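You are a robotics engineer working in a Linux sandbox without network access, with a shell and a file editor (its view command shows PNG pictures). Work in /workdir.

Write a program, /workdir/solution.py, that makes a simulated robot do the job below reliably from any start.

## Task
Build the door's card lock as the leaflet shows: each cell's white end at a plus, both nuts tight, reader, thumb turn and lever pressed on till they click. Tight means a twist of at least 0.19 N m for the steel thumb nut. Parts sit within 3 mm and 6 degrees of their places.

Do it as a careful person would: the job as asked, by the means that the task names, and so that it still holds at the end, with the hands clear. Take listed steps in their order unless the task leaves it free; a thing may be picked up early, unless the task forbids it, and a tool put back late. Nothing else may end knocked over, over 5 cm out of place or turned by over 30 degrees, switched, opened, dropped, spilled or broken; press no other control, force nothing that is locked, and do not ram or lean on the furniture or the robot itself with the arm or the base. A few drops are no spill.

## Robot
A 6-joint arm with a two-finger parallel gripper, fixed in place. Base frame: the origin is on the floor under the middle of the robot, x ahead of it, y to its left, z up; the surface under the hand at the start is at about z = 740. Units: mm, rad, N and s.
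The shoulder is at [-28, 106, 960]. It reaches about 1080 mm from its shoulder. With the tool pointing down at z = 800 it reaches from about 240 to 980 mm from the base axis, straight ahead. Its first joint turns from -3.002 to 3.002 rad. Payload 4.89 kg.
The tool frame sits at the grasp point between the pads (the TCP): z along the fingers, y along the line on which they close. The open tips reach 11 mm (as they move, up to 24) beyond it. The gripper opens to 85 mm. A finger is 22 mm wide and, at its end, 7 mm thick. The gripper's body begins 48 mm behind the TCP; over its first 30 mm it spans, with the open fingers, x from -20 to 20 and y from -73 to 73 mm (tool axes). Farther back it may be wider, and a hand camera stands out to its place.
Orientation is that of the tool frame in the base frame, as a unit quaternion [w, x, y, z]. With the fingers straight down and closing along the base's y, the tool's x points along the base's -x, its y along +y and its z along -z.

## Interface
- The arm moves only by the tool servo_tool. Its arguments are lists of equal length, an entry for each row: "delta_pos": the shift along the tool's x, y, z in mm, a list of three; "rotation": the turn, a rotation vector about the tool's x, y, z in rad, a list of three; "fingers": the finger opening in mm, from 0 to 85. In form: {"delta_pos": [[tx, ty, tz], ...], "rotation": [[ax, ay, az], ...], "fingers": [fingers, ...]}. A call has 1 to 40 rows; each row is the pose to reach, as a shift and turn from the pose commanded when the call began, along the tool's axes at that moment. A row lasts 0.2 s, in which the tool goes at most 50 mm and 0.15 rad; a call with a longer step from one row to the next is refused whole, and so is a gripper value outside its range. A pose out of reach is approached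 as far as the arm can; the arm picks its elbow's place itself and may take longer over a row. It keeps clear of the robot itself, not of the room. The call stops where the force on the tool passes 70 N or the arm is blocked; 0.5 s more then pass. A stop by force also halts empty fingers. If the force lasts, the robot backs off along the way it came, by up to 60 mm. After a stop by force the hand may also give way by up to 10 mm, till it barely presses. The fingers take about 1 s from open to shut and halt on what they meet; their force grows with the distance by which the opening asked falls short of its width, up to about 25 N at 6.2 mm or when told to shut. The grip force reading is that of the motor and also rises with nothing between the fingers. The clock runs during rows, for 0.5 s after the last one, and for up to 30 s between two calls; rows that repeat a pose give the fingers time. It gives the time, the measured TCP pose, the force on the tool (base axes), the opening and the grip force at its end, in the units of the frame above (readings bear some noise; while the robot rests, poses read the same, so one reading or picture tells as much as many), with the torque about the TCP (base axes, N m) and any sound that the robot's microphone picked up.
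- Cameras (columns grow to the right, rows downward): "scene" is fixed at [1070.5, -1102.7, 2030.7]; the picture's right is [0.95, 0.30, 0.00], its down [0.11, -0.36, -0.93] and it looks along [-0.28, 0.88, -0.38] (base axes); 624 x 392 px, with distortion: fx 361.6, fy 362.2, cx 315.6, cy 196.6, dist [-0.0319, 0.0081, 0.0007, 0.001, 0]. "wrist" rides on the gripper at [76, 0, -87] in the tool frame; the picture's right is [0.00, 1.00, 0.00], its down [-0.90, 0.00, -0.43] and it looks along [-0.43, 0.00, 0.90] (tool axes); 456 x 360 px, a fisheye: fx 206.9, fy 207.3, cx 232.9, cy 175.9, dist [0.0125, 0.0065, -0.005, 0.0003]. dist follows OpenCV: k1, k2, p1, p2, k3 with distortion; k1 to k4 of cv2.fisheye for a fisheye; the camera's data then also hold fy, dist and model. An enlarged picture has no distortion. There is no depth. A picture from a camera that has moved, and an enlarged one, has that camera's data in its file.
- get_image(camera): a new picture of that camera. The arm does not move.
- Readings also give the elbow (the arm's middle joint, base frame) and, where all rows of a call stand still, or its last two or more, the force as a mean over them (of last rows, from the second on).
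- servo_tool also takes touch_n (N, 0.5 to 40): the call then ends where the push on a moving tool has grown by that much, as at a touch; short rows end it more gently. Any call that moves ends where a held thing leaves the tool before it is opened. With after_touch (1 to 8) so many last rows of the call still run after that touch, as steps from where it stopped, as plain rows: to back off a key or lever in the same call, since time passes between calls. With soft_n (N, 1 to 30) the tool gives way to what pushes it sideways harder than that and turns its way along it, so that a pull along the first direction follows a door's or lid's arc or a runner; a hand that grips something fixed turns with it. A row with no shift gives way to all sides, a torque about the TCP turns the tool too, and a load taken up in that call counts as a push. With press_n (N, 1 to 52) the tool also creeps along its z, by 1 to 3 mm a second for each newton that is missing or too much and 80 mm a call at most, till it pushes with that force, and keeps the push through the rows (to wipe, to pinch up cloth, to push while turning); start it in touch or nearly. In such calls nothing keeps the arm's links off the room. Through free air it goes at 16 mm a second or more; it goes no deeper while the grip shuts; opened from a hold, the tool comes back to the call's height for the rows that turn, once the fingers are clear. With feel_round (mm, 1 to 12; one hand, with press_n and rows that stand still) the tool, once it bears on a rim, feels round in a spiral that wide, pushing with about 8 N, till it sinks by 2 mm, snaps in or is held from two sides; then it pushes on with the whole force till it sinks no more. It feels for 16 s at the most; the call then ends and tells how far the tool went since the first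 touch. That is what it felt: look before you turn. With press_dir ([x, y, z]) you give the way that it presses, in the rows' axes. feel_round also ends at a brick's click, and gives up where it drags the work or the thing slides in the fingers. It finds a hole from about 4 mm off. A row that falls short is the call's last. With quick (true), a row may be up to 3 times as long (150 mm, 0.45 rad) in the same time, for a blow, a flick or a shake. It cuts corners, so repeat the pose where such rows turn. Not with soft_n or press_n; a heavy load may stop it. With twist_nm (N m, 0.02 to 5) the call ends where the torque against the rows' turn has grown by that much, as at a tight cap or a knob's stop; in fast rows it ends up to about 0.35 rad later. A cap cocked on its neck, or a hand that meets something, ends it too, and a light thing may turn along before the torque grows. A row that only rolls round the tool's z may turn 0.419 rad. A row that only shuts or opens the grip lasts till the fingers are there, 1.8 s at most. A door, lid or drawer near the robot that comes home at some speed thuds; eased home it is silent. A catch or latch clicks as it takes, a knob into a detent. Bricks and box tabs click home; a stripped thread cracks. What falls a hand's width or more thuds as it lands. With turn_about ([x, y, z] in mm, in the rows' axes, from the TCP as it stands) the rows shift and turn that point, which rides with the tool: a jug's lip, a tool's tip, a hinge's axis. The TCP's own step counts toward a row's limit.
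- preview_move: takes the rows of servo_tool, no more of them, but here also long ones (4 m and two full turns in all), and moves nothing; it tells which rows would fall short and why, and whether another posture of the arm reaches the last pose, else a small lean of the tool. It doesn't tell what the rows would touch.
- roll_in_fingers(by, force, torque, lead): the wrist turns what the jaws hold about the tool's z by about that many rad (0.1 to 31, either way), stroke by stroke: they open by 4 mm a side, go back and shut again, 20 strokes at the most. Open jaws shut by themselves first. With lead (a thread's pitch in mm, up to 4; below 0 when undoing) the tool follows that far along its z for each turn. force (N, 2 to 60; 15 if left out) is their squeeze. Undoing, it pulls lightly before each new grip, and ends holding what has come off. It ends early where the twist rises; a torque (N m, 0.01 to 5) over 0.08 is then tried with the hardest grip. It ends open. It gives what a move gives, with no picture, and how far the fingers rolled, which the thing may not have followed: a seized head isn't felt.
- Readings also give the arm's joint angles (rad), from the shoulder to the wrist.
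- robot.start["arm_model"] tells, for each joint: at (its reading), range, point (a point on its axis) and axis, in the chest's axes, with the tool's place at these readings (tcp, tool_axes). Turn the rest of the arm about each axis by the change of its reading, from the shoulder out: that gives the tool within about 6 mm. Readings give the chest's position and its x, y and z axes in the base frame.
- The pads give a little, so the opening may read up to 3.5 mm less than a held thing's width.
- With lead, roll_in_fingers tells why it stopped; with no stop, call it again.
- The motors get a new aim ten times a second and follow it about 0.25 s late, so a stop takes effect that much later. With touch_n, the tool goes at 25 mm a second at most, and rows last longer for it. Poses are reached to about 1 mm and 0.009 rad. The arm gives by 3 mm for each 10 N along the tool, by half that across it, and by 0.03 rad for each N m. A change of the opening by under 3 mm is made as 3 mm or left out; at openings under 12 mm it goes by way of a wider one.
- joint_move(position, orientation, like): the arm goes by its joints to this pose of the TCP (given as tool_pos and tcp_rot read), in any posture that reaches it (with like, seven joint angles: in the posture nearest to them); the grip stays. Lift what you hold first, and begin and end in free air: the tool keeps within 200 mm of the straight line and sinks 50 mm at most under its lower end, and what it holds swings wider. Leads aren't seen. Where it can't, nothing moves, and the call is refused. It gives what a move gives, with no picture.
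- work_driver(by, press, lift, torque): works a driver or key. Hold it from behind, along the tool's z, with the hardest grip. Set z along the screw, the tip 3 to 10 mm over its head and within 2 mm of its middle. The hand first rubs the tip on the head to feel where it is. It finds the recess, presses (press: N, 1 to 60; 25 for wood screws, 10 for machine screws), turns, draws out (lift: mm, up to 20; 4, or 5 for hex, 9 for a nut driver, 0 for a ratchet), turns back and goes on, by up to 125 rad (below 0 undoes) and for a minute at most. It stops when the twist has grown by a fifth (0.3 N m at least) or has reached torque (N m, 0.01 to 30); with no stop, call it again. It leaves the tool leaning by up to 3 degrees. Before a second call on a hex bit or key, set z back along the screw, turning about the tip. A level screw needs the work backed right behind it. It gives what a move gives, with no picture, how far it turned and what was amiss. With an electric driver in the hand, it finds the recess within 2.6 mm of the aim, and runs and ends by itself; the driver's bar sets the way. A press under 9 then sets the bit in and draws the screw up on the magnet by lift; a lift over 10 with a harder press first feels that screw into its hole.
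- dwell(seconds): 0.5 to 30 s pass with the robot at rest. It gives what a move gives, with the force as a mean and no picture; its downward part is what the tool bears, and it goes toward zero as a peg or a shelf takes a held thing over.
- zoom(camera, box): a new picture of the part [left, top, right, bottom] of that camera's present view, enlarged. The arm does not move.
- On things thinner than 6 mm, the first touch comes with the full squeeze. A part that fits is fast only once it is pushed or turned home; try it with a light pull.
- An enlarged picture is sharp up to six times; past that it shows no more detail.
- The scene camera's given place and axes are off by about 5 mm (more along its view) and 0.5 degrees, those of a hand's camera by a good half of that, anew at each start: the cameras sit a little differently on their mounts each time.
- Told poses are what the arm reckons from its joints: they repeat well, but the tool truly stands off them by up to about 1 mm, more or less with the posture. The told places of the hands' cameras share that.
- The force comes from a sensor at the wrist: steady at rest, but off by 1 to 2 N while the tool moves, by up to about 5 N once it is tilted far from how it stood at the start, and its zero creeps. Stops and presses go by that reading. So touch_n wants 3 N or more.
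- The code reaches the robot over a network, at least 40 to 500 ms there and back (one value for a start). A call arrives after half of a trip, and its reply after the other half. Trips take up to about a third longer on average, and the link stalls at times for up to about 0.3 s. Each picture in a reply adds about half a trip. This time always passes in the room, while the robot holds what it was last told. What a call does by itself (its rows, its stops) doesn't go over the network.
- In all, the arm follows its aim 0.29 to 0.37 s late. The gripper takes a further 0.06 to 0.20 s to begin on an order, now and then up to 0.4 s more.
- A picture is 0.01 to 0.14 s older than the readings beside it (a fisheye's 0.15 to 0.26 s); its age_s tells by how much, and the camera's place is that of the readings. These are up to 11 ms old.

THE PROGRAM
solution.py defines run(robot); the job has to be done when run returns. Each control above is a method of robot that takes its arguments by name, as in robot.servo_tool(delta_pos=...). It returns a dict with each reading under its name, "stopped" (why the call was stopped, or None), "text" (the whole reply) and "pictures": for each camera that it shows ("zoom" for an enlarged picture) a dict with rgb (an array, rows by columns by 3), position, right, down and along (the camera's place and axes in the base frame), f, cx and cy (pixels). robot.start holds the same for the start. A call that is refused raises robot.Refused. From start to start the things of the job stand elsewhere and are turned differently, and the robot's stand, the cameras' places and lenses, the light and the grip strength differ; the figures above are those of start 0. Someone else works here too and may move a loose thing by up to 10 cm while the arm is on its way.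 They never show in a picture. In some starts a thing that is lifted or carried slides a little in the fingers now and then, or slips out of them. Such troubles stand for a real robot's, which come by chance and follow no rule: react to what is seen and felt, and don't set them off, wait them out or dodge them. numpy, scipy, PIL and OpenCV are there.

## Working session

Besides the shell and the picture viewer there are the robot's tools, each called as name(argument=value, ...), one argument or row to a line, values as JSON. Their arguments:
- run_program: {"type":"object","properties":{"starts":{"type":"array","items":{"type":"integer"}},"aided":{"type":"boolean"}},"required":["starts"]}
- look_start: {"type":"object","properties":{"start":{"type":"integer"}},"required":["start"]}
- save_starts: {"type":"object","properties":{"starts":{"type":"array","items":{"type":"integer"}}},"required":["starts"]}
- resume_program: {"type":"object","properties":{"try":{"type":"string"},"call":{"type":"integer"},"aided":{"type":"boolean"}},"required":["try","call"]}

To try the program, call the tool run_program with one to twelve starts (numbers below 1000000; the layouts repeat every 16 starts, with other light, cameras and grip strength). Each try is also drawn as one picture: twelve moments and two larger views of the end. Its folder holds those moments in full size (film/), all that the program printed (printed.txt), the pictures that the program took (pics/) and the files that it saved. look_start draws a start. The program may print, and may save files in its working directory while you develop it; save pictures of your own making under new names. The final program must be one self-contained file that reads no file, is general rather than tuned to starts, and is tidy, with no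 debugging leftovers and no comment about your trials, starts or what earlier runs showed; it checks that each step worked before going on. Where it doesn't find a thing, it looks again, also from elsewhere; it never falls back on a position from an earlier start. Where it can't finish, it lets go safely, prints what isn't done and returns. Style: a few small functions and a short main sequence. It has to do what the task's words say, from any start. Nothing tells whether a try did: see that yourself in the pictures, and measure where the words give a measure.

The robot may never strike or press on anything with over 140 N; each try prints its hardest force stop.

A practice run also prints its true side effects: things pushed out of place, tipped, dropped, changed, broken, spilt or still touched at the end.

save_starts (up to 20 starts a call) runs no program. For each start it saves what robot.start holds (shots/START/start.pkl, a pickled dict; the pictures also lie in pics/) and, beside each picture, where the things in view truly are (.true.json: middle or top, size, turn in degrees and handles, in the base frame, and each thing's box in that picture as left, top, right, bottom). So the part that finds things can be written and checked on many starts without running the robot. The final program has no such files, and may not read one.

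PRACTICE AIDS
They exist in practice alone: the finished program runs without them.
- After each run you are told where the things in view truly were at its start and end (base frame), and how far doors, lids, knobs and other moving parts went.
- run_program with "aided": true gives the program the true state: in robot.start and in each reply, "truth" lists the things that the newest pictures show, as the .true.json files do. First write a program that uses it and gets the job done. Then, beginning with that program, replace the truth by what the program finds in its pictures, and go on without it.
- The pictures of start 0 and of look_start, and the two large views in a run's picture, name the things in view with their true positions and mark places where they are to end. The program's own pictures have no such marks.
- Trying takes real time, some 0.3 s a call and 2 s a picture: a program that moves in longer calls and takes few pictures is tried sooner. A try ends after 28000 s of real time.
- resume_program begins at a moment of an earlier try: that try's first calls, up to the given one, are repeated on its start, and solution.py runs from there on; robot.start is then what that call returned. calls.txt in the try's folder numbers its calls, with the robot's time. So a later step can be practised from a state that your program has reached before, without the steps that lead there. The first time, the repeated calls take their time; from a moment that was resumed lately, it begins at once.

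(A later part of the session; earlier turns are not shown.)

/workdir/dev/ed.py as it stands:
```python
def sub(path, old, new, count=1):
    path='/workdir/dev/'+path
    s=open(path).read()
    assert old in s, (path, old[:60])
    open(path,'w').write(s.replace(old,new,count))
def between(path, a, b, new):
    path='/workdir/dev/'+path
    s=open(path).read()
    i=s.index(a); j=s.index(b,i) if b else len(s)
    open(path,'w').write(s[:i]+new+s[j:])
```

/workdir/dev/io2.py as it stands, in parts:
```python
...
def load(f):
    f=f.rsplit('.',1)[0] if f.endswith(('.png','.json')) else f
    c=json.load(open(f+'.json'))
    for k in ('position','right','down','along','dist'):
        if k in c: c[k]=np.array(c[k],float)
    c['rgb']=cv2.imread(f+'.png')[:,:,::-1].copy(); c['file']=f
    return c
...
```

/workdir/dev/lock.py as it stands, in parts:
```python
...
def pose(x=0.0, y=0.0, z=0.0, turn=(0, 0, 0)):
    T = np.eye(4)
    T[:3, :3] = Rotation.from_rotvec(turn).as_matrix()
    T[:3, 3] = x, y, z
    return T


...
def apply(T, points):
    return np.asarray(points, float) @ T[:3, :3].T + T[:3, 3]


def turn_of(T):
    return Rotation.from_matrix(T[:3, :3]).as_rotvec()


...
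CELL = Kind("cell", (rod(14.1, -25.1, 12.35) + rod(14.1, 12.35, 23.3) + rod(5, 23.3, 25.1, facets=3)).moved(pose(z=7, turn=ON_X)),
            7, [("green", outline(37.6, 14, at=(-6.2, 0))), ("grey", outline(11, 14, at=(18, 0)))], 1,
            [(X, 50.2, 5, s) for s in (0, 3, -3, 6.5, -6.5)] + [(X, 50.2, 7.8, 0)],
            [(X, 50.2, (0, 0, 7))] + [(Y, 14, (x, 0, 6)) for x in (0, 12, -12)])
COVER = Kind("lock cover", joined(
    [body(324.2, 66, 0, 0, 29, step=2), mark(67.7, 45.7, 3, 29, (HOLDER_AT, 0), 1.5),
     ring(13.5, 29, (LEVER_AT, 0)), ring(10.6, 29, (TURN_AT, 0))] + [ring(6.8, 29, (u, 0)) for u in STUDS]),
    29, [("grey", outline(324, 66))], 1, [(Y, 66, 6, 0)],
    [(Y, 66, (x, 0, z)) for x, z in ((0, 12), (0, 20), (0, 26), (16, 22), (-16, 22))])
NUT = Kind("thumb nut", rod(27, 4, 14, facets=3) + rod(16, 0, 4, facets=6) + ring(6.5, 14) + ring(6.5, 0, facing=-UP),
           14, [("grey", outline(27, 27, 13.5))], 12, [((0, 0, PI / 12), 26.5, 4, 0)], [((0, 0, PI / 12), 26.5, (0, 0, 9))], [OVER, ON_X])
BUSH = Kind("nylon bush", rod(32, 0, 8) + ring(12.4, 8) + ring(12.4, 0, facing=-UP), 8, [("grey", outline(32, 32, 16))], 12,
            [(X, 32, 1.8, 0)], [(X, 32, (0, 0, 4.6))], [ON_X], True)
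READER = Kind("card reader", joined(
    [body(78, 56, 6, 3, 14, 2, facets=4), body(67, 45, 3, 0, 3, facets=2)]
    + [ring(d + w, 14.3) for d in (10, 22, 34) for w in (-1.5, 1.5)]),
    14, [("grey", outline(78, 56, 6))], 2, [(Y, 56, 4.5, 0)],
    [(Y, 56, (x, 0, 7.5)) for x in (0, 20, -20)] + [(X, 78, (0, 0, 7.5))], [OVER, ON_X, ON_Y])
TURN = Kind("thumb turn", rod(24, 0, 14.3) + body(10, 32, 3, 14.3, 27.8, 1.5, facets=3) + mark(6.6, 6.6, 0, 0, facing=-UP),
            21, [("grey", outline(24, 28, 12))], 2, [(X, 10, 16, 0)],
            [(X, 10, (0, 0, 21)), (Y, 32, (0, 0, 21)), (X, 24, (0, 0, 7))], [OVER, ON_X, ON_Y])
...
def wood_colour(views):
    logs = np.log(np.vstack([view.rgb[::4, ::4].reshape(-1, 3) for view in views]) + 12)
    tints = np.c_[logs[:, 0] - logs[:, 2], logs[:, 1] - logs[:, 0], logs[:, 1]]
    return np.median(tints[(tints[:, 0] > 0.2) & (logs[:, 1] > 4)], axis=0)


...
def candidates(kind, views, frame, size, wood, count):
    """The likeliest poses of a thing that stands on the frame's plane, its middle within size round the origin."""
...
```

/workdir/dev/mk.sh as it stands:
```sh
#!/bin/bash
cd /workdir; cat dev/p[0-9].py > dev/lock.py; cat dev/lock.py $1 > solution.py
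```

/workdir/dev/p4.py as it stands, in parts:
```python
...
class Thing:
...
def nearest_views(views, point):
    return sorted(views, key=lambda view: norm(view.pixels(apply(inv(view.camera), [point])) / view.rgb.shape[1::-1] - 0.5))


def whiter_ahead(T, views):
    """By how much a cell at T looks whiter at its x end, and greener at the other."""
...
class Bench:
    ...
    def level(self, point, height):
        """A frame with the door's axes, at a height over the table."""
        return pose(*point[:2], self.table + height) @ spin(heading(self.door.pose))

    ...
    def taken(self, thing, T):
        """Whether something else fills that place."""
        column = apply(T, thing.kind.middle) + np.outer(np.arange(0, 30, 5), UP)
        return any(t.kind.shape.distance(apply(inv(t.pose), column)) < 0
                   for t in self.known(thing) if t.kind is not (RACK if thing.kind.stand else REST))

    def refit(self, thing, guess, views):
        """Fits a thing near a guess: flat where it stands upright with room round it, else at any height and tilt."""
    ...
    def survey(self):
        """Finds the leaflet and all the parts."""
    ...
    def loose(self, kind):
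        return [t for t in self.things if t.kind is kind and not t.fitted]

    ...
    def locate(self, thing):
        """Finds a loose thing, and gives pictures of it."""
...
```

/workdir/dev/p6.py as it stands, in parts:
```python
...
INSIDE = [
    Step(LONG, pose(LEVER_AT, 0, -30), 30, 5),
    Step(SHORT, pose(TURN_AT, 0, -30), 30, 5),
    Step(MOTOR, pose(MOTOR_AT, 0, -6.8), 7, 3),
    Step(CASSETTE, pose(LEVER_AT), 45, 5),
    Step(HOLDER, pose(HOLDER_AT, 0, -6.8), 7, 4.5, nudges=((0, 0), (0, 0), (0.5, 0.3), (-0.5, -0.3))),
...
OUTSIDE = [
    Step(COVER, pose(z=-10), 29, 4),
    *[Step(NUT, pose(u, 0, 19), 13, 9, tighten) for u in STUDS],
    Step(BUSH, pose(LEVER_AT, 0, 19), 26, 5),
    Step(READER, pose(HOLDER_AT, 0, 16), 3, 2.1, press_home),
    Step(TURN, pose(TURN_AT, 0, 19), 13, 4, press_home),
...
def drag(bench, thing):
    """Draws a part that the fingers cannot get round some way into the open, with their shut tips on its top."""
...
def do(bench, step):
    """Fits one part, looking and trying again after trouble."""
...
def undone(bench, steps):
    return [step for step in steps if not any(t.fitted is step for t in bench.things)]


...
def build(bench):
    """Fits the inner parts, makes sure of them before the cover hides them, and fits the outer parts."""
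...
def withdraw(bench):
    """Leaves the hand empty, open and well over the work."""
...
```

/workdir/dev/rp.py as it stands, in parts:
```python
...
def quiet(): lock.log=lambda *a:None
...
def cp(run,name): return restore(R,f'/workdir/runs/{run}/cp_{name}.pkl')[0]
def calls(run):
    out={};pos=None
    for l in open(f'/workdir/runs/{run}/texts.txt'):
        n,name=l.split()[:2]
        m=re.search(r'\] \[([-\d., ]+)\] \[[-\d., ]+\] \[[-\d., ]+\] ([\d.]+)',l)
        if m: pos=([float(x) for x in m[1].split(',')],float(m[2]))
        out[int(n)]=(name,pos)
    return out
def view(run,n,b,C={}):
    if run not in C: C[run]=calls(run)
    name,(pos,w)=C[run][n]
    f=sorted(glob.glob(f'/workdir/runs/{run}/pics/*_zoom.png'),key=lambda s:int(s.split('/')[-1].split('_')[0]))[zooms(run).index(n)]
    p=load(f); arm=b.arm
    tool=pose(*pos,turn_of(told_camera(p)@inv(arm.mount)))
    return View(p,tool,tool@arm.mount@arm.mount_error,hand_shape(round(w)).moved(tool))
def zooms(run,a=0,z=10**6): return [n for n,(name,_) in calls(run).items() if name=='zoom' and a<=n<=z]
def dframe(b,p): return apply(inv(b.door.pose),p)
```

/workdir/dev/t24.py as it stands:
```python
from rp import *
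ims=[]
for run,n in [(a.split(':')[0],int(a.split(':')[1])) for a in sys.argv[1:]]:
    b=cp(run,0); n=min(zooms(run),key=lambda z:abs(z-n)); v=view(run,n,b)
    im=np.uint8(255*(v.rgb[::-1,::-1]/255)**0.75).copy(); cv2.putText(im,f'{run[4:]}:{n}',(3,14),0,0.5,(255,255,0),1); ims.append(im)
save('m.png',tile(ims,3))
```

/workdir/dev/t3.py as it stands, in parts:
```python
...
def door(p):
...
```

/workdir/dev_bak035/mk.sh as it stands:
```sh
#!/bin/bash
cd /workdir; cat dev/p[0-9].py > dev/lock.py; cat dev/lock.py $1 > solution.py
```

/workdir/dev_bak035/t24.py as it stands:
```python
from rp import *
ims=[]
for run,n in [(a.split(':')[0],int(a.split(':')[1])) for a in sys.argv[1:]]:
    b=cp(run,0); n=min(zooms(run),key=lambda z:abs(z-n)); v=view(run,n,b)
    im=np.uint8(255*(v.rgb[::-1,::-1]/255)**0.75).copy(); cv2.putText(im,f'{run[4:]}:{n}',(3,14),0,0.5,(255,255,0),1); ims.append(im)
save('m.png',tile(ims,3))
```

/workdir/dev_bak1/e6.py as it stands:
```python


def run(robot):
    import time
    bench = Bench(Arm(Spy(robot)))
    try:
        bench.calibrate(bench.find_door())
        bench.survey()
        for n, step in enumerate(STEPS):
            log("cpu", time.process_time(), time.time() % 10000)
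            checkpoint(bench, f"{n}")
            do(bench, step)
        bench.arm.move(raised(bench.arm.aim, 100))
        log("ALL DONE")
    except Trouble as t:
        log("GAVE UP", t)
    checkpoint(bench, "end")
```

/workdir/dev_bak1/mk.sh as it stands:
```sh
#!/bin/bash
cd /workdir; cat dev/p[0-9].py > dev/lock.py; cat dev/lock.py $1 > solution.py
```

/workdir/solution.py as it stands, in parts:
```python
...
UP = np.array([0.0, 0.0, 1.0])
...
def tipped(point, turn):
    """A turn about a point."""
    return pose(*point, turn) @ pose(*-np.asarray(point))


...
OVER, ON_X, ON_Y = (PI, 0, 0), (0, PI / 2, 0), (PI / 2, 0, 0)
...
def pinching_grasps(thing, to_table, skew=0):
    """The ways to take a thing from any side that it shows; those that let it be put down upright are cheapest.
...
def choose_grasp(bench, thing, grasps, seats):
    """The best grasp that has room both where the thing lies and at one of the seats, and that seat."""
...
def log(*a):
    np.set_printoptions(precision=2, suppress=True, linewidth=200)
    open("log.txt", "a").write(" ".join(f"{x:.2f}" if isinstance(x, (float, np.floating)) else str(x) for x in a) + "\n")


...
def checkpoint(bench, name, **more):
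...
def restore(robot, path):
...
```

```bash
cd /workdir/dev && python - <<'EOF'
from ed import *
between('p6.py','    for end in range(1 + kind.reversible if kind.stand else 0):','    return choice\n','''    for _ in range(1 + kind.reversible if kind.stand else 0):
        choice = choice or choose_grasp(bench, thing, pinching_grasps(thing, False), seats)
        if kind.reversible and not choice:
            thing.pose = thing.pose @ tipped(kind.middle, OVER)
''')
EOF
cat > e10.py <<'EOF'


def finish(bench):
    try:
        build(bench) if undone(bench, INSIDE) else [do(bench, step) for step in undone(bench, OUTSIDE)]
        log("ALL DONE", bench.arm.state["clock"], bench.arm.robot.calls)
    except Trouble as t:
        log("GAVE UP", t)
    withdraw(bench)
    checkpoint(bench, "end")


def run(robot):
    bench, _ = restore(robot, CP)
    finish(bench)


EOF
cat > res.sh <<'EOF'
#!/bin/bash
# res.sh RUN CHECKPOINT -> solution.py resumes from that checkpoint
cd /workdir; dev/mk.sh dev/e10.py; echo "CP = '/workdir/runs/$1/cp_$2.pkl'" >> solution.py
python -c "
import pickle; print('call', pickle.load(open('/workdir/runs/$1/cp_$2.pkl','rb'))['calls'])"
EOF
chmod +x res.sh; ./res.sh 035_start53 trouble327
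```

```text
call 327
```

resume_program(
  try="035_start53",
  call=327,
  aided=true,
)

```text
start 53: the program ran to its end; ended at 1839 s after 192 calls; force stops 0; side effects: none; picture: runs/036_start53/film.png
truly, at the start (base frame, mm): spring cassette middle [992.0, 403.0, 746.0], turned 98.0 degrees; clutch motor middle [692.0, 363.0, 750.0], turned 65.0 degrees; circuit board middle [472.0, 623.0, 746.0], turned 40.0 degrees; cell holder middle [581.0, 849.0, 745.0], turned 74.0 degrees; green cell middle [472.0, 765.0, 751.0], turned 45.0 degrees; green cell middle [385.0, 606.0, 747.0], turned -105.0 degrees; lock cover middle [498.0, 404.0, 754.0], turned -45.0 degrees; nylon bush middle [799.0, 252.0, 744.0], turned -48.0 degrees; steel thumb nut middle [530.0, 549.0, 747.0], turned -90.0 degrees; steel thumb nut middle [673.0, 443.0, 747.0], turned 32.0 degrees; card reader middle [736.0, 170.0, 747.0], turned 6.0 degrees; thumb turn middle [632.0, 395.0, 754.0], turned -89.0 degrees; lever handle middle [880.0, 323.0, 791.0], turned -41.0 degrees; spindle block middle [853.0, 359.0, 767.0], turned -41.0 degrees; body wash bottle middle [965.0, 131.0, 804.0], turned -44.0 degrees
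truly, at the end (base frame, mm): lock cover middle [676.0, 548.0, 795.0], turned -45.0 degrees; nylon bush middle [716.0, 508.0, 813.0], turned -98.0 degrees; steel thumb nut middle [779.0, 445.0, 816.0], turned -110.0 degrees; steel thumb nut middle [572.0, 651.0, 816.0], turned -22.0 degrees; card reader middle [611.0, 613.0, 813.0], turned -45.0 degrees; thumb turn middle [750.0, 473.0, 823.0], turned 135.0 degrees; lever handle middle [679.0, 472.0, 839.0], turned -45.0 degrees; leaflet middle [813.0, 678.0, 873.0], turned -47.0 degrees; spindle block middle [853.0, 359.0, 767.0], turned -41.0 degrees
lock cover: stopped in row 12: the held thing left the tool; the commanded pose is now the measured one
```

```bash
cd /workdir && grep -v resid runs/036_start53/log.txt | head -60
```

```text
inspect lock cover 0.75 0.85 [-0.4   3.46 -1.01]
SHIFT lock cover [ -23.72 -227.29  -50.02]
grasp [-11.89   0.    41.98] width 66 lean 0.12 then 0.13 rest 0.00 cost 5.23 open 71
pregrasp lock cover 0.85 [ 0.21 -3.36  1.56] z 17.61 tilt 13.07
   grip 66.10 66 [-0.2, 0.0, -2.0] [ 0.1   0.06 -0.06]
TROUBLE stopped in row 12: the held thing left the tool; the commanded pose is now the measured one call 336
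CHECKPOINT trouble336 call 336
   truth [([-26.0, -229.0, -36.0], 0, 0)]
examine lock cover 0.81 [494.03 404.71 755.44] door [ -26.44 -229.4   -34.78] tilt 1.32
grasp [ 0.   0.  23.7] width 66 lean 0.00 then 0.00 rest 0.00 cost 0.00 open 75
pregrasp lock cover 0.92 [-0.07  0.27  0.12] z 0.59 tilt 0.21
   grip 66.10 66 [-1.8, -1.5, -0.1] [ 0.02 -0.12 -0.31]
   hold 0.74 0.71 [-0.29  0.22  0.29] [-0.31 -0.33 -0.32] 66.10
   hold 0.78 0.73 [ 0.09 -0.12  0.15] [ 0.03 -0.12  0.05] 66.10
   drift 0.00 [-0.  0.  0.] 0.00
   miss [ 0.45  0.1  33.55] [-0.11 -0.17 -0.27] [-0.8, -0.3, -3.6] 1082.20
   miss [ 1.12  0.25 10.75] [ 0.07 -0.59 -0.16] [-0.3, 0.6, -3.3] 1086.70
   wiggle
   miss [0.96 0.39 9.25] [ 0.21 -0.04 -0.01] [-0.4, 0.2, -4.2] 1094.20
   miss [0.98 0.54 1.05] [ 0.07 -0.59 -0.05] [-0.3, -0.4, -2.8] 1096.60
   hold 0.94 0.92 [ 0.21 -0.22  0.18] [-0.07  0.09  0.17] 66.10
   drift 0.97 [-0.    0.28  0.03] 0.02
   height 2.37
   drift 0.81 [ 0.27 -0.01 -0.06] -0.04
   verify lock cover 0.98 [ 0.31 -0.1   0.88] [-0.84 -0.15 -0.1 ] 1.79 
TRUTH lock cover [1.  0.6 0.3] yaw 0 tilt 0
cpu 77.68 1958.91
CHECKPOINT 11 call 362
inspect thumb nut 0.60 0.67 [0.53 3.32 0.16]
   again 0.60 0.67 [0.53 3.32 0.16]
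grasp [ 4.09  0.   28.94] width 26.50 lean 0.12 then 0.12 rest 0.00 cost 1.20 open 32
pregrasp thumb nut 0.96 [ 0.63 -0.31 -0.1 ] z 0.08 tilt 0.01
   grip 25.20 26.50 [-0.5, -0.2, 0.1] [-0.38 -0.59 -0.45]
   hold 0.81 0.79 [ 0.11 -0.08 -0.17] [ 0.01 -0.17  1.97] 25.20
   hold 0.94 0.92 [ 0.19 -0.18 -0.1 ] [ 0.22 -0.05  3.57] 25.20
   drift 0.67 [ 0.83  0.2  -0.06] 0.04
   miss [-0.22 -0.14 15.62] [-0.03 -0.02 -0.23] [-0.3, -0.4, -0.7] 1138.00
   miss [-0.56 -0.25  6.22] [ 0.03  0.08 -0.22] [-0.3, 0.2, -0.8] 1140.60
   hold 0.94 0.93 [ 0.11 -0.08 -0.09] [0.16 0.04 1.89] 25.20
   drift 0.90 [0.68 0.02 0.25] 0.01
   height 5.97
   rolled [-0.03 -0.29  2.73] : 18.151 strokes: 7
   rolled [-0.33 -0.39  5.23] : 15.708 strokes: 6
   rolled [-0.43 -0.29  5.93] : 4.224 strokes: 4 stopped: the twist at the wrist rose to the torque asked for
   drift 0.63 [ 0.78 -0.03  0.25] 0.00
   verify thumb nut 0.81 [-0.41 -0.36  0.08] [ 0.19 -0.26 -5.29] 0.15 
TRUTH thumb nut [ 0.6 -0.1 -0.2] yaw 23 tilt 0
cpu 91.35 2171.24
CHECKPOINT 12 call 387
inspect thumb nut 0.84 0.88 [-0.33 -0.49  0.21]
grasp [ 0.    0.   28.08] width 26.50 lean 0.00 then 0.00 rest 0.00 cost 0.00 open 36
pregrasp thumb nut 1.00 [ 0.09 -0.12  0.25] z 0.44 tilt 0.03
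   grip 24.90 26.50 [-1.1, -0.5, -0.5] [-0.12  0.4  -0.37]
   hold 0.97 0.95 [ 0.28 -0.13  0.01] [ 0.03 -0.    3.88] 24.90
   hold 0.77 0.74 [ 0.74 -0.01  0.34] [-0.17  0.07  0.74] 24.90
   drift 0.60 [ 0.64 -0.04  0.36] -0.05
   miss [-0.11  0.13 16.12] [ 0.19  0.34 -0.16] [0.1, -0.5, -1.1] 1348.90
   miss [-0.02  0.15 15.12] [ 0.19  0.34 -0.16] [0.6, 0.0, -0.5] 1350.30
   wiggle
   miss [-0.74 -1.15 13.62] [ 0.03  0.38 -0.16] [-3.5, -0.5, -0.3] 1357.80
```

View /workdir/runs/036_start53/film.png

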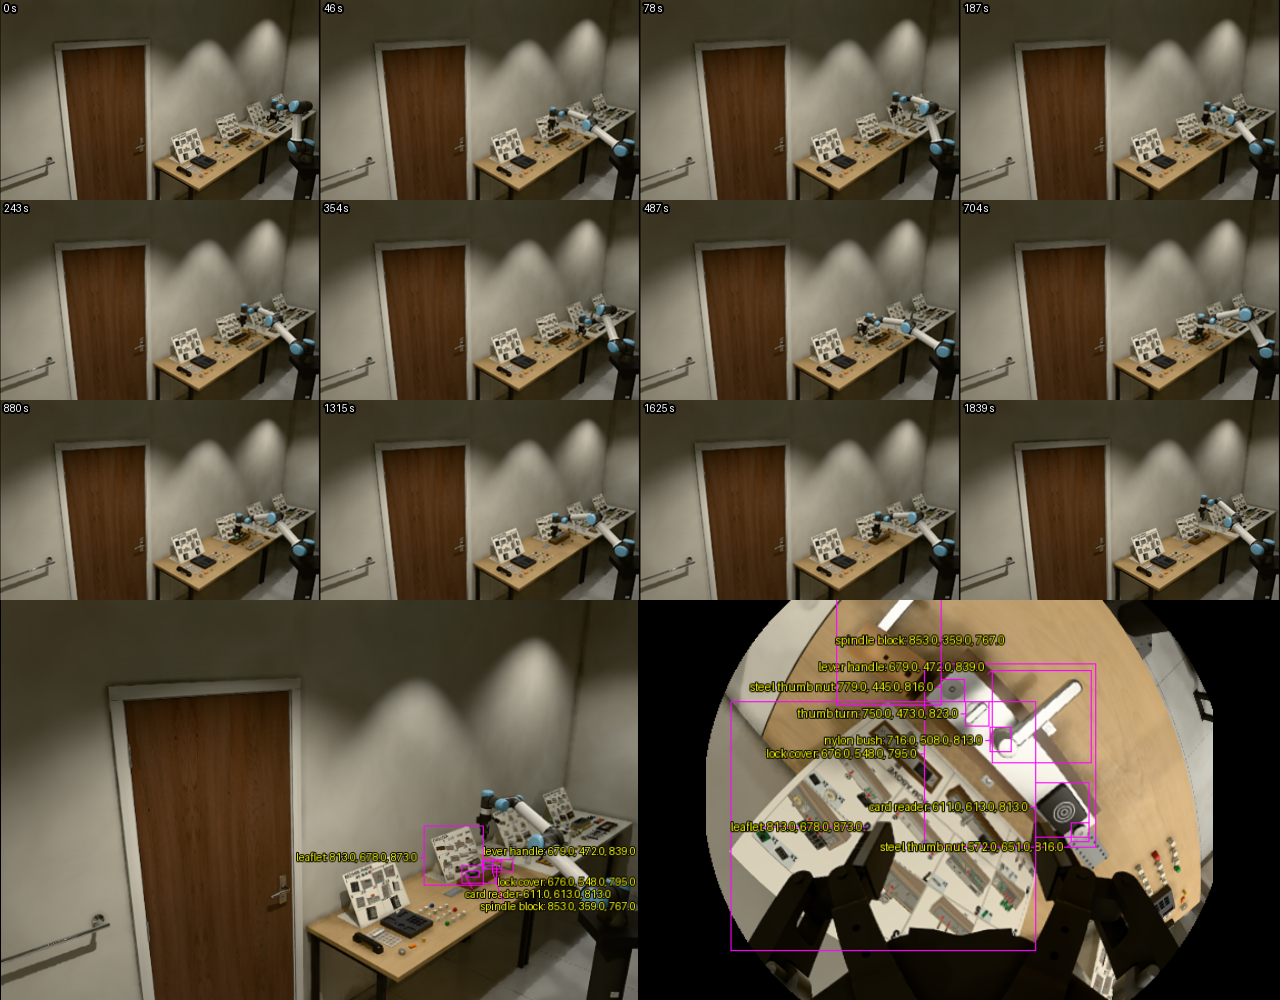

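```bash
cd /workdir && cat > dev/e11.py <<'EOF'


def run(robot):
    bench, _ = restore(robot, '/workdir/runs/035_start53/cp_trouble327.pkl')
    for kind in (COVER, NUT, READER, TURN, BUSH):
        thing = bench.loose(kind)[0]
        try:
            bench.locate(thing)
            before = thing.pose.copy()
            drag(bench, thing)
            want = thing.pose
            bench.locate(thing)
            print(kind.name, "wanted", (want - before)[:3, 3].round(), "went", (thing.pose - before)[:3, 3].round(), np.degrees(turn_of(thing.pose @ inv(before))).round())
        except Trouble as t:
            print(kind.name, t)
EOF
dev/mk.sh dev/e11.py
```

```text
(no output)
```

resume_program(
  try="035_start53",
  call=327,
  aided=true,
)

```text
start 53: the program ran to its end; ended at 1138 s after 49 calls; force stops 0; side effects: none; picture: runs/037_start53/film.png
truly, at the start (base frame, mm): spring cassette middle [992.0, 403.0, 746.0], turned 98.0 degrees; clutch motor middle [692.0, 363.0, 750.0], turned 65.0 degrees; circuit board middle [472.0, 623.0, 746.0], turned 40.0 degrees; cell holder middle [581.0, 849.0, 745.0], turned 74.0 degrees; green cell middle [472.0, 765.0, 751.0], turned 45.0 degrees; green cell middle [385.0, 606.0, 747.0], turned -105.0 degrees; lock cover middle [498.0, 404.0, 754.0], turned -45.0 degrees; nylon bush middle [799.0, 252.0, 744.0], turned -48.0 degrees; steel thumb nut middle [530.0, 549.0, 747.0], turned -90.0 degrees; steel thumb nut middle [673.0, 443.0, 747.0], turned 32.0 degrees; card reader middle [736.0, 170.0, 747.0], turned 6.0 degrees; thumb turn middle [632.0, 395.0, 754.0], turned -89.0 degrees; lever handle middle [880.0, 323.0, 791.0], turned -41.0 degrees; spindle block middle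 [853.0, 359.0, 767.0], turned -41.0 degrees; body wash bottle middle [965.0, 131.0, 804.0], turned -44.0 degrees
truly, at the end (base frame, mm): long spindle middle [715.0, 508.0, 797.0], turned -45.0 degrees; short spindle middle [750.0, 473.0, 791.0], turned 45.0 degrees; spring cassette middle [715.0, 508.0, 796.0], turned 45.0 degrees; clutch motor middle [684.0, 540.0, 793.0], turned -45.0 degrees; circuit board middle [656.0, 568.0, 799.0], turned -45.0 degrees; cell holder middle [610.0, 613.0, 788.0], turned -45.0 degrees; green cell middle [630.0, 594.0, 793.0], turned -135.0 degrees; green cell middle [591.0, 632.0, 793.0], turned 46.0 degrees; green cell middle [603.0, 620.0, 793.0], turned -135.0 degrees; green cell middle [616.0, 607.0, 793.0], turned 45.0 degrees; lock cover middle [589.0, 457.0, 767.0], turned -39.0 degrees; nylon bush middle [770.0, 270.0, 744.0], turned -48.0 degrees; steel thumb nut middle [514.0, 529.0, 747.0], turned -105.0 degrees; steel thumb nut middle [675.0, 446.0, 747.0], turned 35.0 degrees; card reader middle [771.0, 170.0, 747.0], turned 6.0 degrees; thumb turn middle [627.0, 379.0, 754.0], turned -87.0 degrees
lock cover wanted [-18. -30.   0.] went [-12. -22.  -2.] [-12.  15.   1.]
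thumb nut there is no way to take the thumb nut
card reader wanted [35.  0.  0.] went [35.  0.  0.] [-0. -0. -0.]
thumb turn there is no way to take the thumb turn
nylon bush wanted [-30.  18.   0.] went [-29.  17.   0.] [  0.   0. 169.]
```

```bash
cd /workdir && dev/mk.sh dev/e6.py && cd dev && export OMP_NUM_THREADS=1 && cat > t29.py <<'EOF'
"""survey offline with the current code"""
from rp import *
for run in sys.argv[1:]:
    b=cp(run,0); old=[(t.kind.name,dframe(b,t.middle)) for t in b.things]
    z=zooms(run,0,restore(R,f'/workdir/runs/{run}/cp_0.pkl')[0].arm.robot.calls)
    C=calls(run)
    ov=[view(run,n,b) for n in z if abs(view(run,n,b).camera[2,3]-b.table-430)<25][-8:]
    b.wood=wood_colour(ov)
    b.things=b.things[:1]; b.overview=lambda:ov; b.locate=lambda t:None
    out=[]; lock.log=lambda *a:out.append(f'{a[1]} {a[2]:.2f} {a[3][:2].round()}')
    t0=time.time(); b.survey(); print(run,len(ov),b.wood,'%.0fs'%(time.time()-t0),' | '.join(out))
EOF
python t29.py 035_start56 035_start58 & python t29.py 035_start48 035_start54; wait; nproc
```

```text
035_start48 8 [ 0.45 -0.16  4.97] 71s lock cover 0.74 [ -38. -248.] | card reader 0.95 [ 324. -243.] | cell holder 0.94 [-311. -195.] | cell rest 0.81 [-282.   18.] | lever 0.46 [335.  48.] | spring cassette 0.97 [ 327. -125.] | circuit board 0.93 [-301. -271.] | clutch motor 0.84 [ 134. -126.] | nylon bush 0.82 [-106.  -96.] | thumb nut 0.83 [-220.  -65.] | thumb nut 0.79 [ -52. -137.] | thumb turn 0.67 [  34. -169.] | cell 0.94 [-235.  137.] | cell 0.93 [-361.  -43.] | cell 0.82 [-205.   10.] | cell 0.74 [-285. -202.]
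035_start54 8 [ 0.48 -0.17  4.7 ] 71s lock cover 0.99 [   8. -229.] | card reader 0.95 [ 315. -245.] | cell holder 0.83 [-241. -144.] | cell rest 0.78 [-281.    9.] | lever 0.39 [358. -68.] | spring cassette 0.95 [ 265. -106.] | circuit board 0.96 [-373. -168.] | clutch motor 0.91 [279. 109.] | nylon bush 0.85 [-212.  -63.] | thumb nut 0.90 [-122. -127.] | thumb nut 0.81 [   1. -125.] | thumb turn 0.59 [  81. -121.] | cell 0.87 [-349.  200.] | cell 0.82 [-269.  107.] | cell 0.76 [-257.  163.] | cell 0.62 [-222.    9.]
035_start56 8 [ 0.66 -0.22  4.7 ] 78s lock cover 0.98 [ -62. -235.] | card reader 0.90 [ 329. -214.] | cell holder 0.80 [-267. -107.] | cell rest 0.77 [-267.    5.] | lever 0.62 [351. -97.] | spring cassette 0.87 [ -41. -142.] | circuit board 0.95 [-303. -242.] | clutch motor 0.76 [172. -96.] | nylon bush 1.00 [-144. -150.] | thumb nut 0.85 [-119.  -93.] | thumb nut 0.80 [-197.  -65.] | thumb turn 0.60 [  51. -130.] | cell 0.92 [-207.  138.] | cell 0.89 [-269.  199.] | cell 0.75 [-209.    8.] | cell 0.75 [-247.    5.]
035_start58 8 [ 0.45 -0.12  4.68] 72s lock cover 0.93 [ -89. -246.] | card reader 0.94 [ 259. -129.] | cell holder 0.76 [-400. -128.] | cell rest 0.81 [-281.   10.] | lever 0.55 [302.  66.] | spring cassette 0.90 [ 140. -156.] | circuit board 0.95 [-334. -231.] | clutch motor 0.81 [57. 78.] | nylon bush 0.87 [ -42. -161.] | thumb nut 0.99 [-197. -149.] | thumb nut 0.81 [ -97. -101.] | thumb turn 0.56 [  49. -123.] | cell 0.83 [-357.   99.] | cell 0.81 [-258.  -76.] | cell 0.80 [-184.   40.] | cell 0.76 [-304.  197.]
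1
```

```bash
cd /workdir && grep "survey cell" runs/035_start48/log.txt; python dev/t24.py 035_start48:21 035_start48:23 035_start48:35 2>&1 | tail -2; cd dev; python - <<'EOF'
from rp import *
print(zooms('035_start48',0,50))
EOF
```

```text
survey cell holder 0.94 [-311.04 -194.68  -49.97]
survey cell rest 0.79 [-281.59   18.39  -50.07]
survey cell 0.94 [-234.99  136.79  -49.99]
survey cell 0.91 [-426.03   27.76  -49.96]
survey cell 0.88 [-361.48  -42.71  -49.95]
survey cell 0.82 [-205.23    9.65  -50.37]
[4, 9, 11, 13, 16, 18, 20, 22, 24, 26, 28, 31, 34, 36, 38, 40, 42, 45, 50]
```

```bash
cd /workdir/dev; export OMP_NUM_THREADS=1; cat > t30.py <<'EOF'
from rp import *
run='035_start48'; b=cp(run,0); quiet()
z=zooms(run,0,50); print([(n,round(view(run,n,b).camera[2,3]-b.table)) for n in z])
ov=[view(run,n,b) for n in (28,31,34,36,38,40,42,45)]
b.wood=wood_colour(ov); print(b.wood)
b.things=[t for t in b.things if t.kind is not CELL]
for s,g in candidates(CELL,ov,b.level(b.door.pose[:3,3],0),b.SIZE,b.wood,16):
    f=b.refit(Thing(CELL),g,nearest_views(ov,apply(g,CELL.middle))[:1])
    print('%.2f %.2f'%(s,f.sure),dframe(b,g[:3,3]),b.taken(Thing(CELL),g),b.taken(Thing(CELL),f.pose),'%.2f'%whiter_ahead(f.pose,nearest_views(ov,apply(g,CELL.middle))[:1]))
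EOF
python t30.py
```

```text
[(4, 452), (9, 240), (11, 241), (13, 411), (16, 411), (18, 240), (20, 240), (22, 430), (24, 397), (26, 412), (28, 412), (31, 422), (34, 430), (36, 431), (38, 431), (40, 261), (42, 261), (45, 207), (50, 188)]
[ 0.51 -0.18  4.83]
0.72 0.97 [-363.87  -42.64  -49.95] False False 0.56
0.57 0.46 [-352.5   -45.48  -49.96] False False 0.21
0.45 0.63 [-127.93 -224.57  -49.99] True True -0.00
0.45 0.58 [-295.65 -255.84  -49.97] False False 0.05
0.44 0.68 [-301.33 -284.27  -49.97] False False 0.20
0.43 0.76 [-130.77 -284.27  -49.99] True True -0.00
0.42 0.39 [-284.28 -204.67  -49.97] False False 0.01
0.41 0.37 [-19.91  62.54 -50.  ] False False 0.25
0.41 0.00 [-139.3  -227.42  -49.99] True True 0.00
0.41 0.76 [-335.45 -187.62  -49.96] False False -0.02
0.40 0.00 [-116.56 -227.42  -49.99] True True -0.00
0.38 0.64 [-153.51 -227.42  -49.99] True True 0.00
0.38 0.55 [-108.03 -284.27  -49.99] True True 0.00
0.38 0.69 [-301.33 -201.83  -49.97] False False -0.01
0.38 0.24 [ 22.74  65.38 -50.  ] False False 0.19
0.38 0.57 [-142.14 -287.11  -49.99] False True 0.00
```

```bash
cd /workdir && dev/mk.sh dev/e6.py
```

```text
(no output)
```

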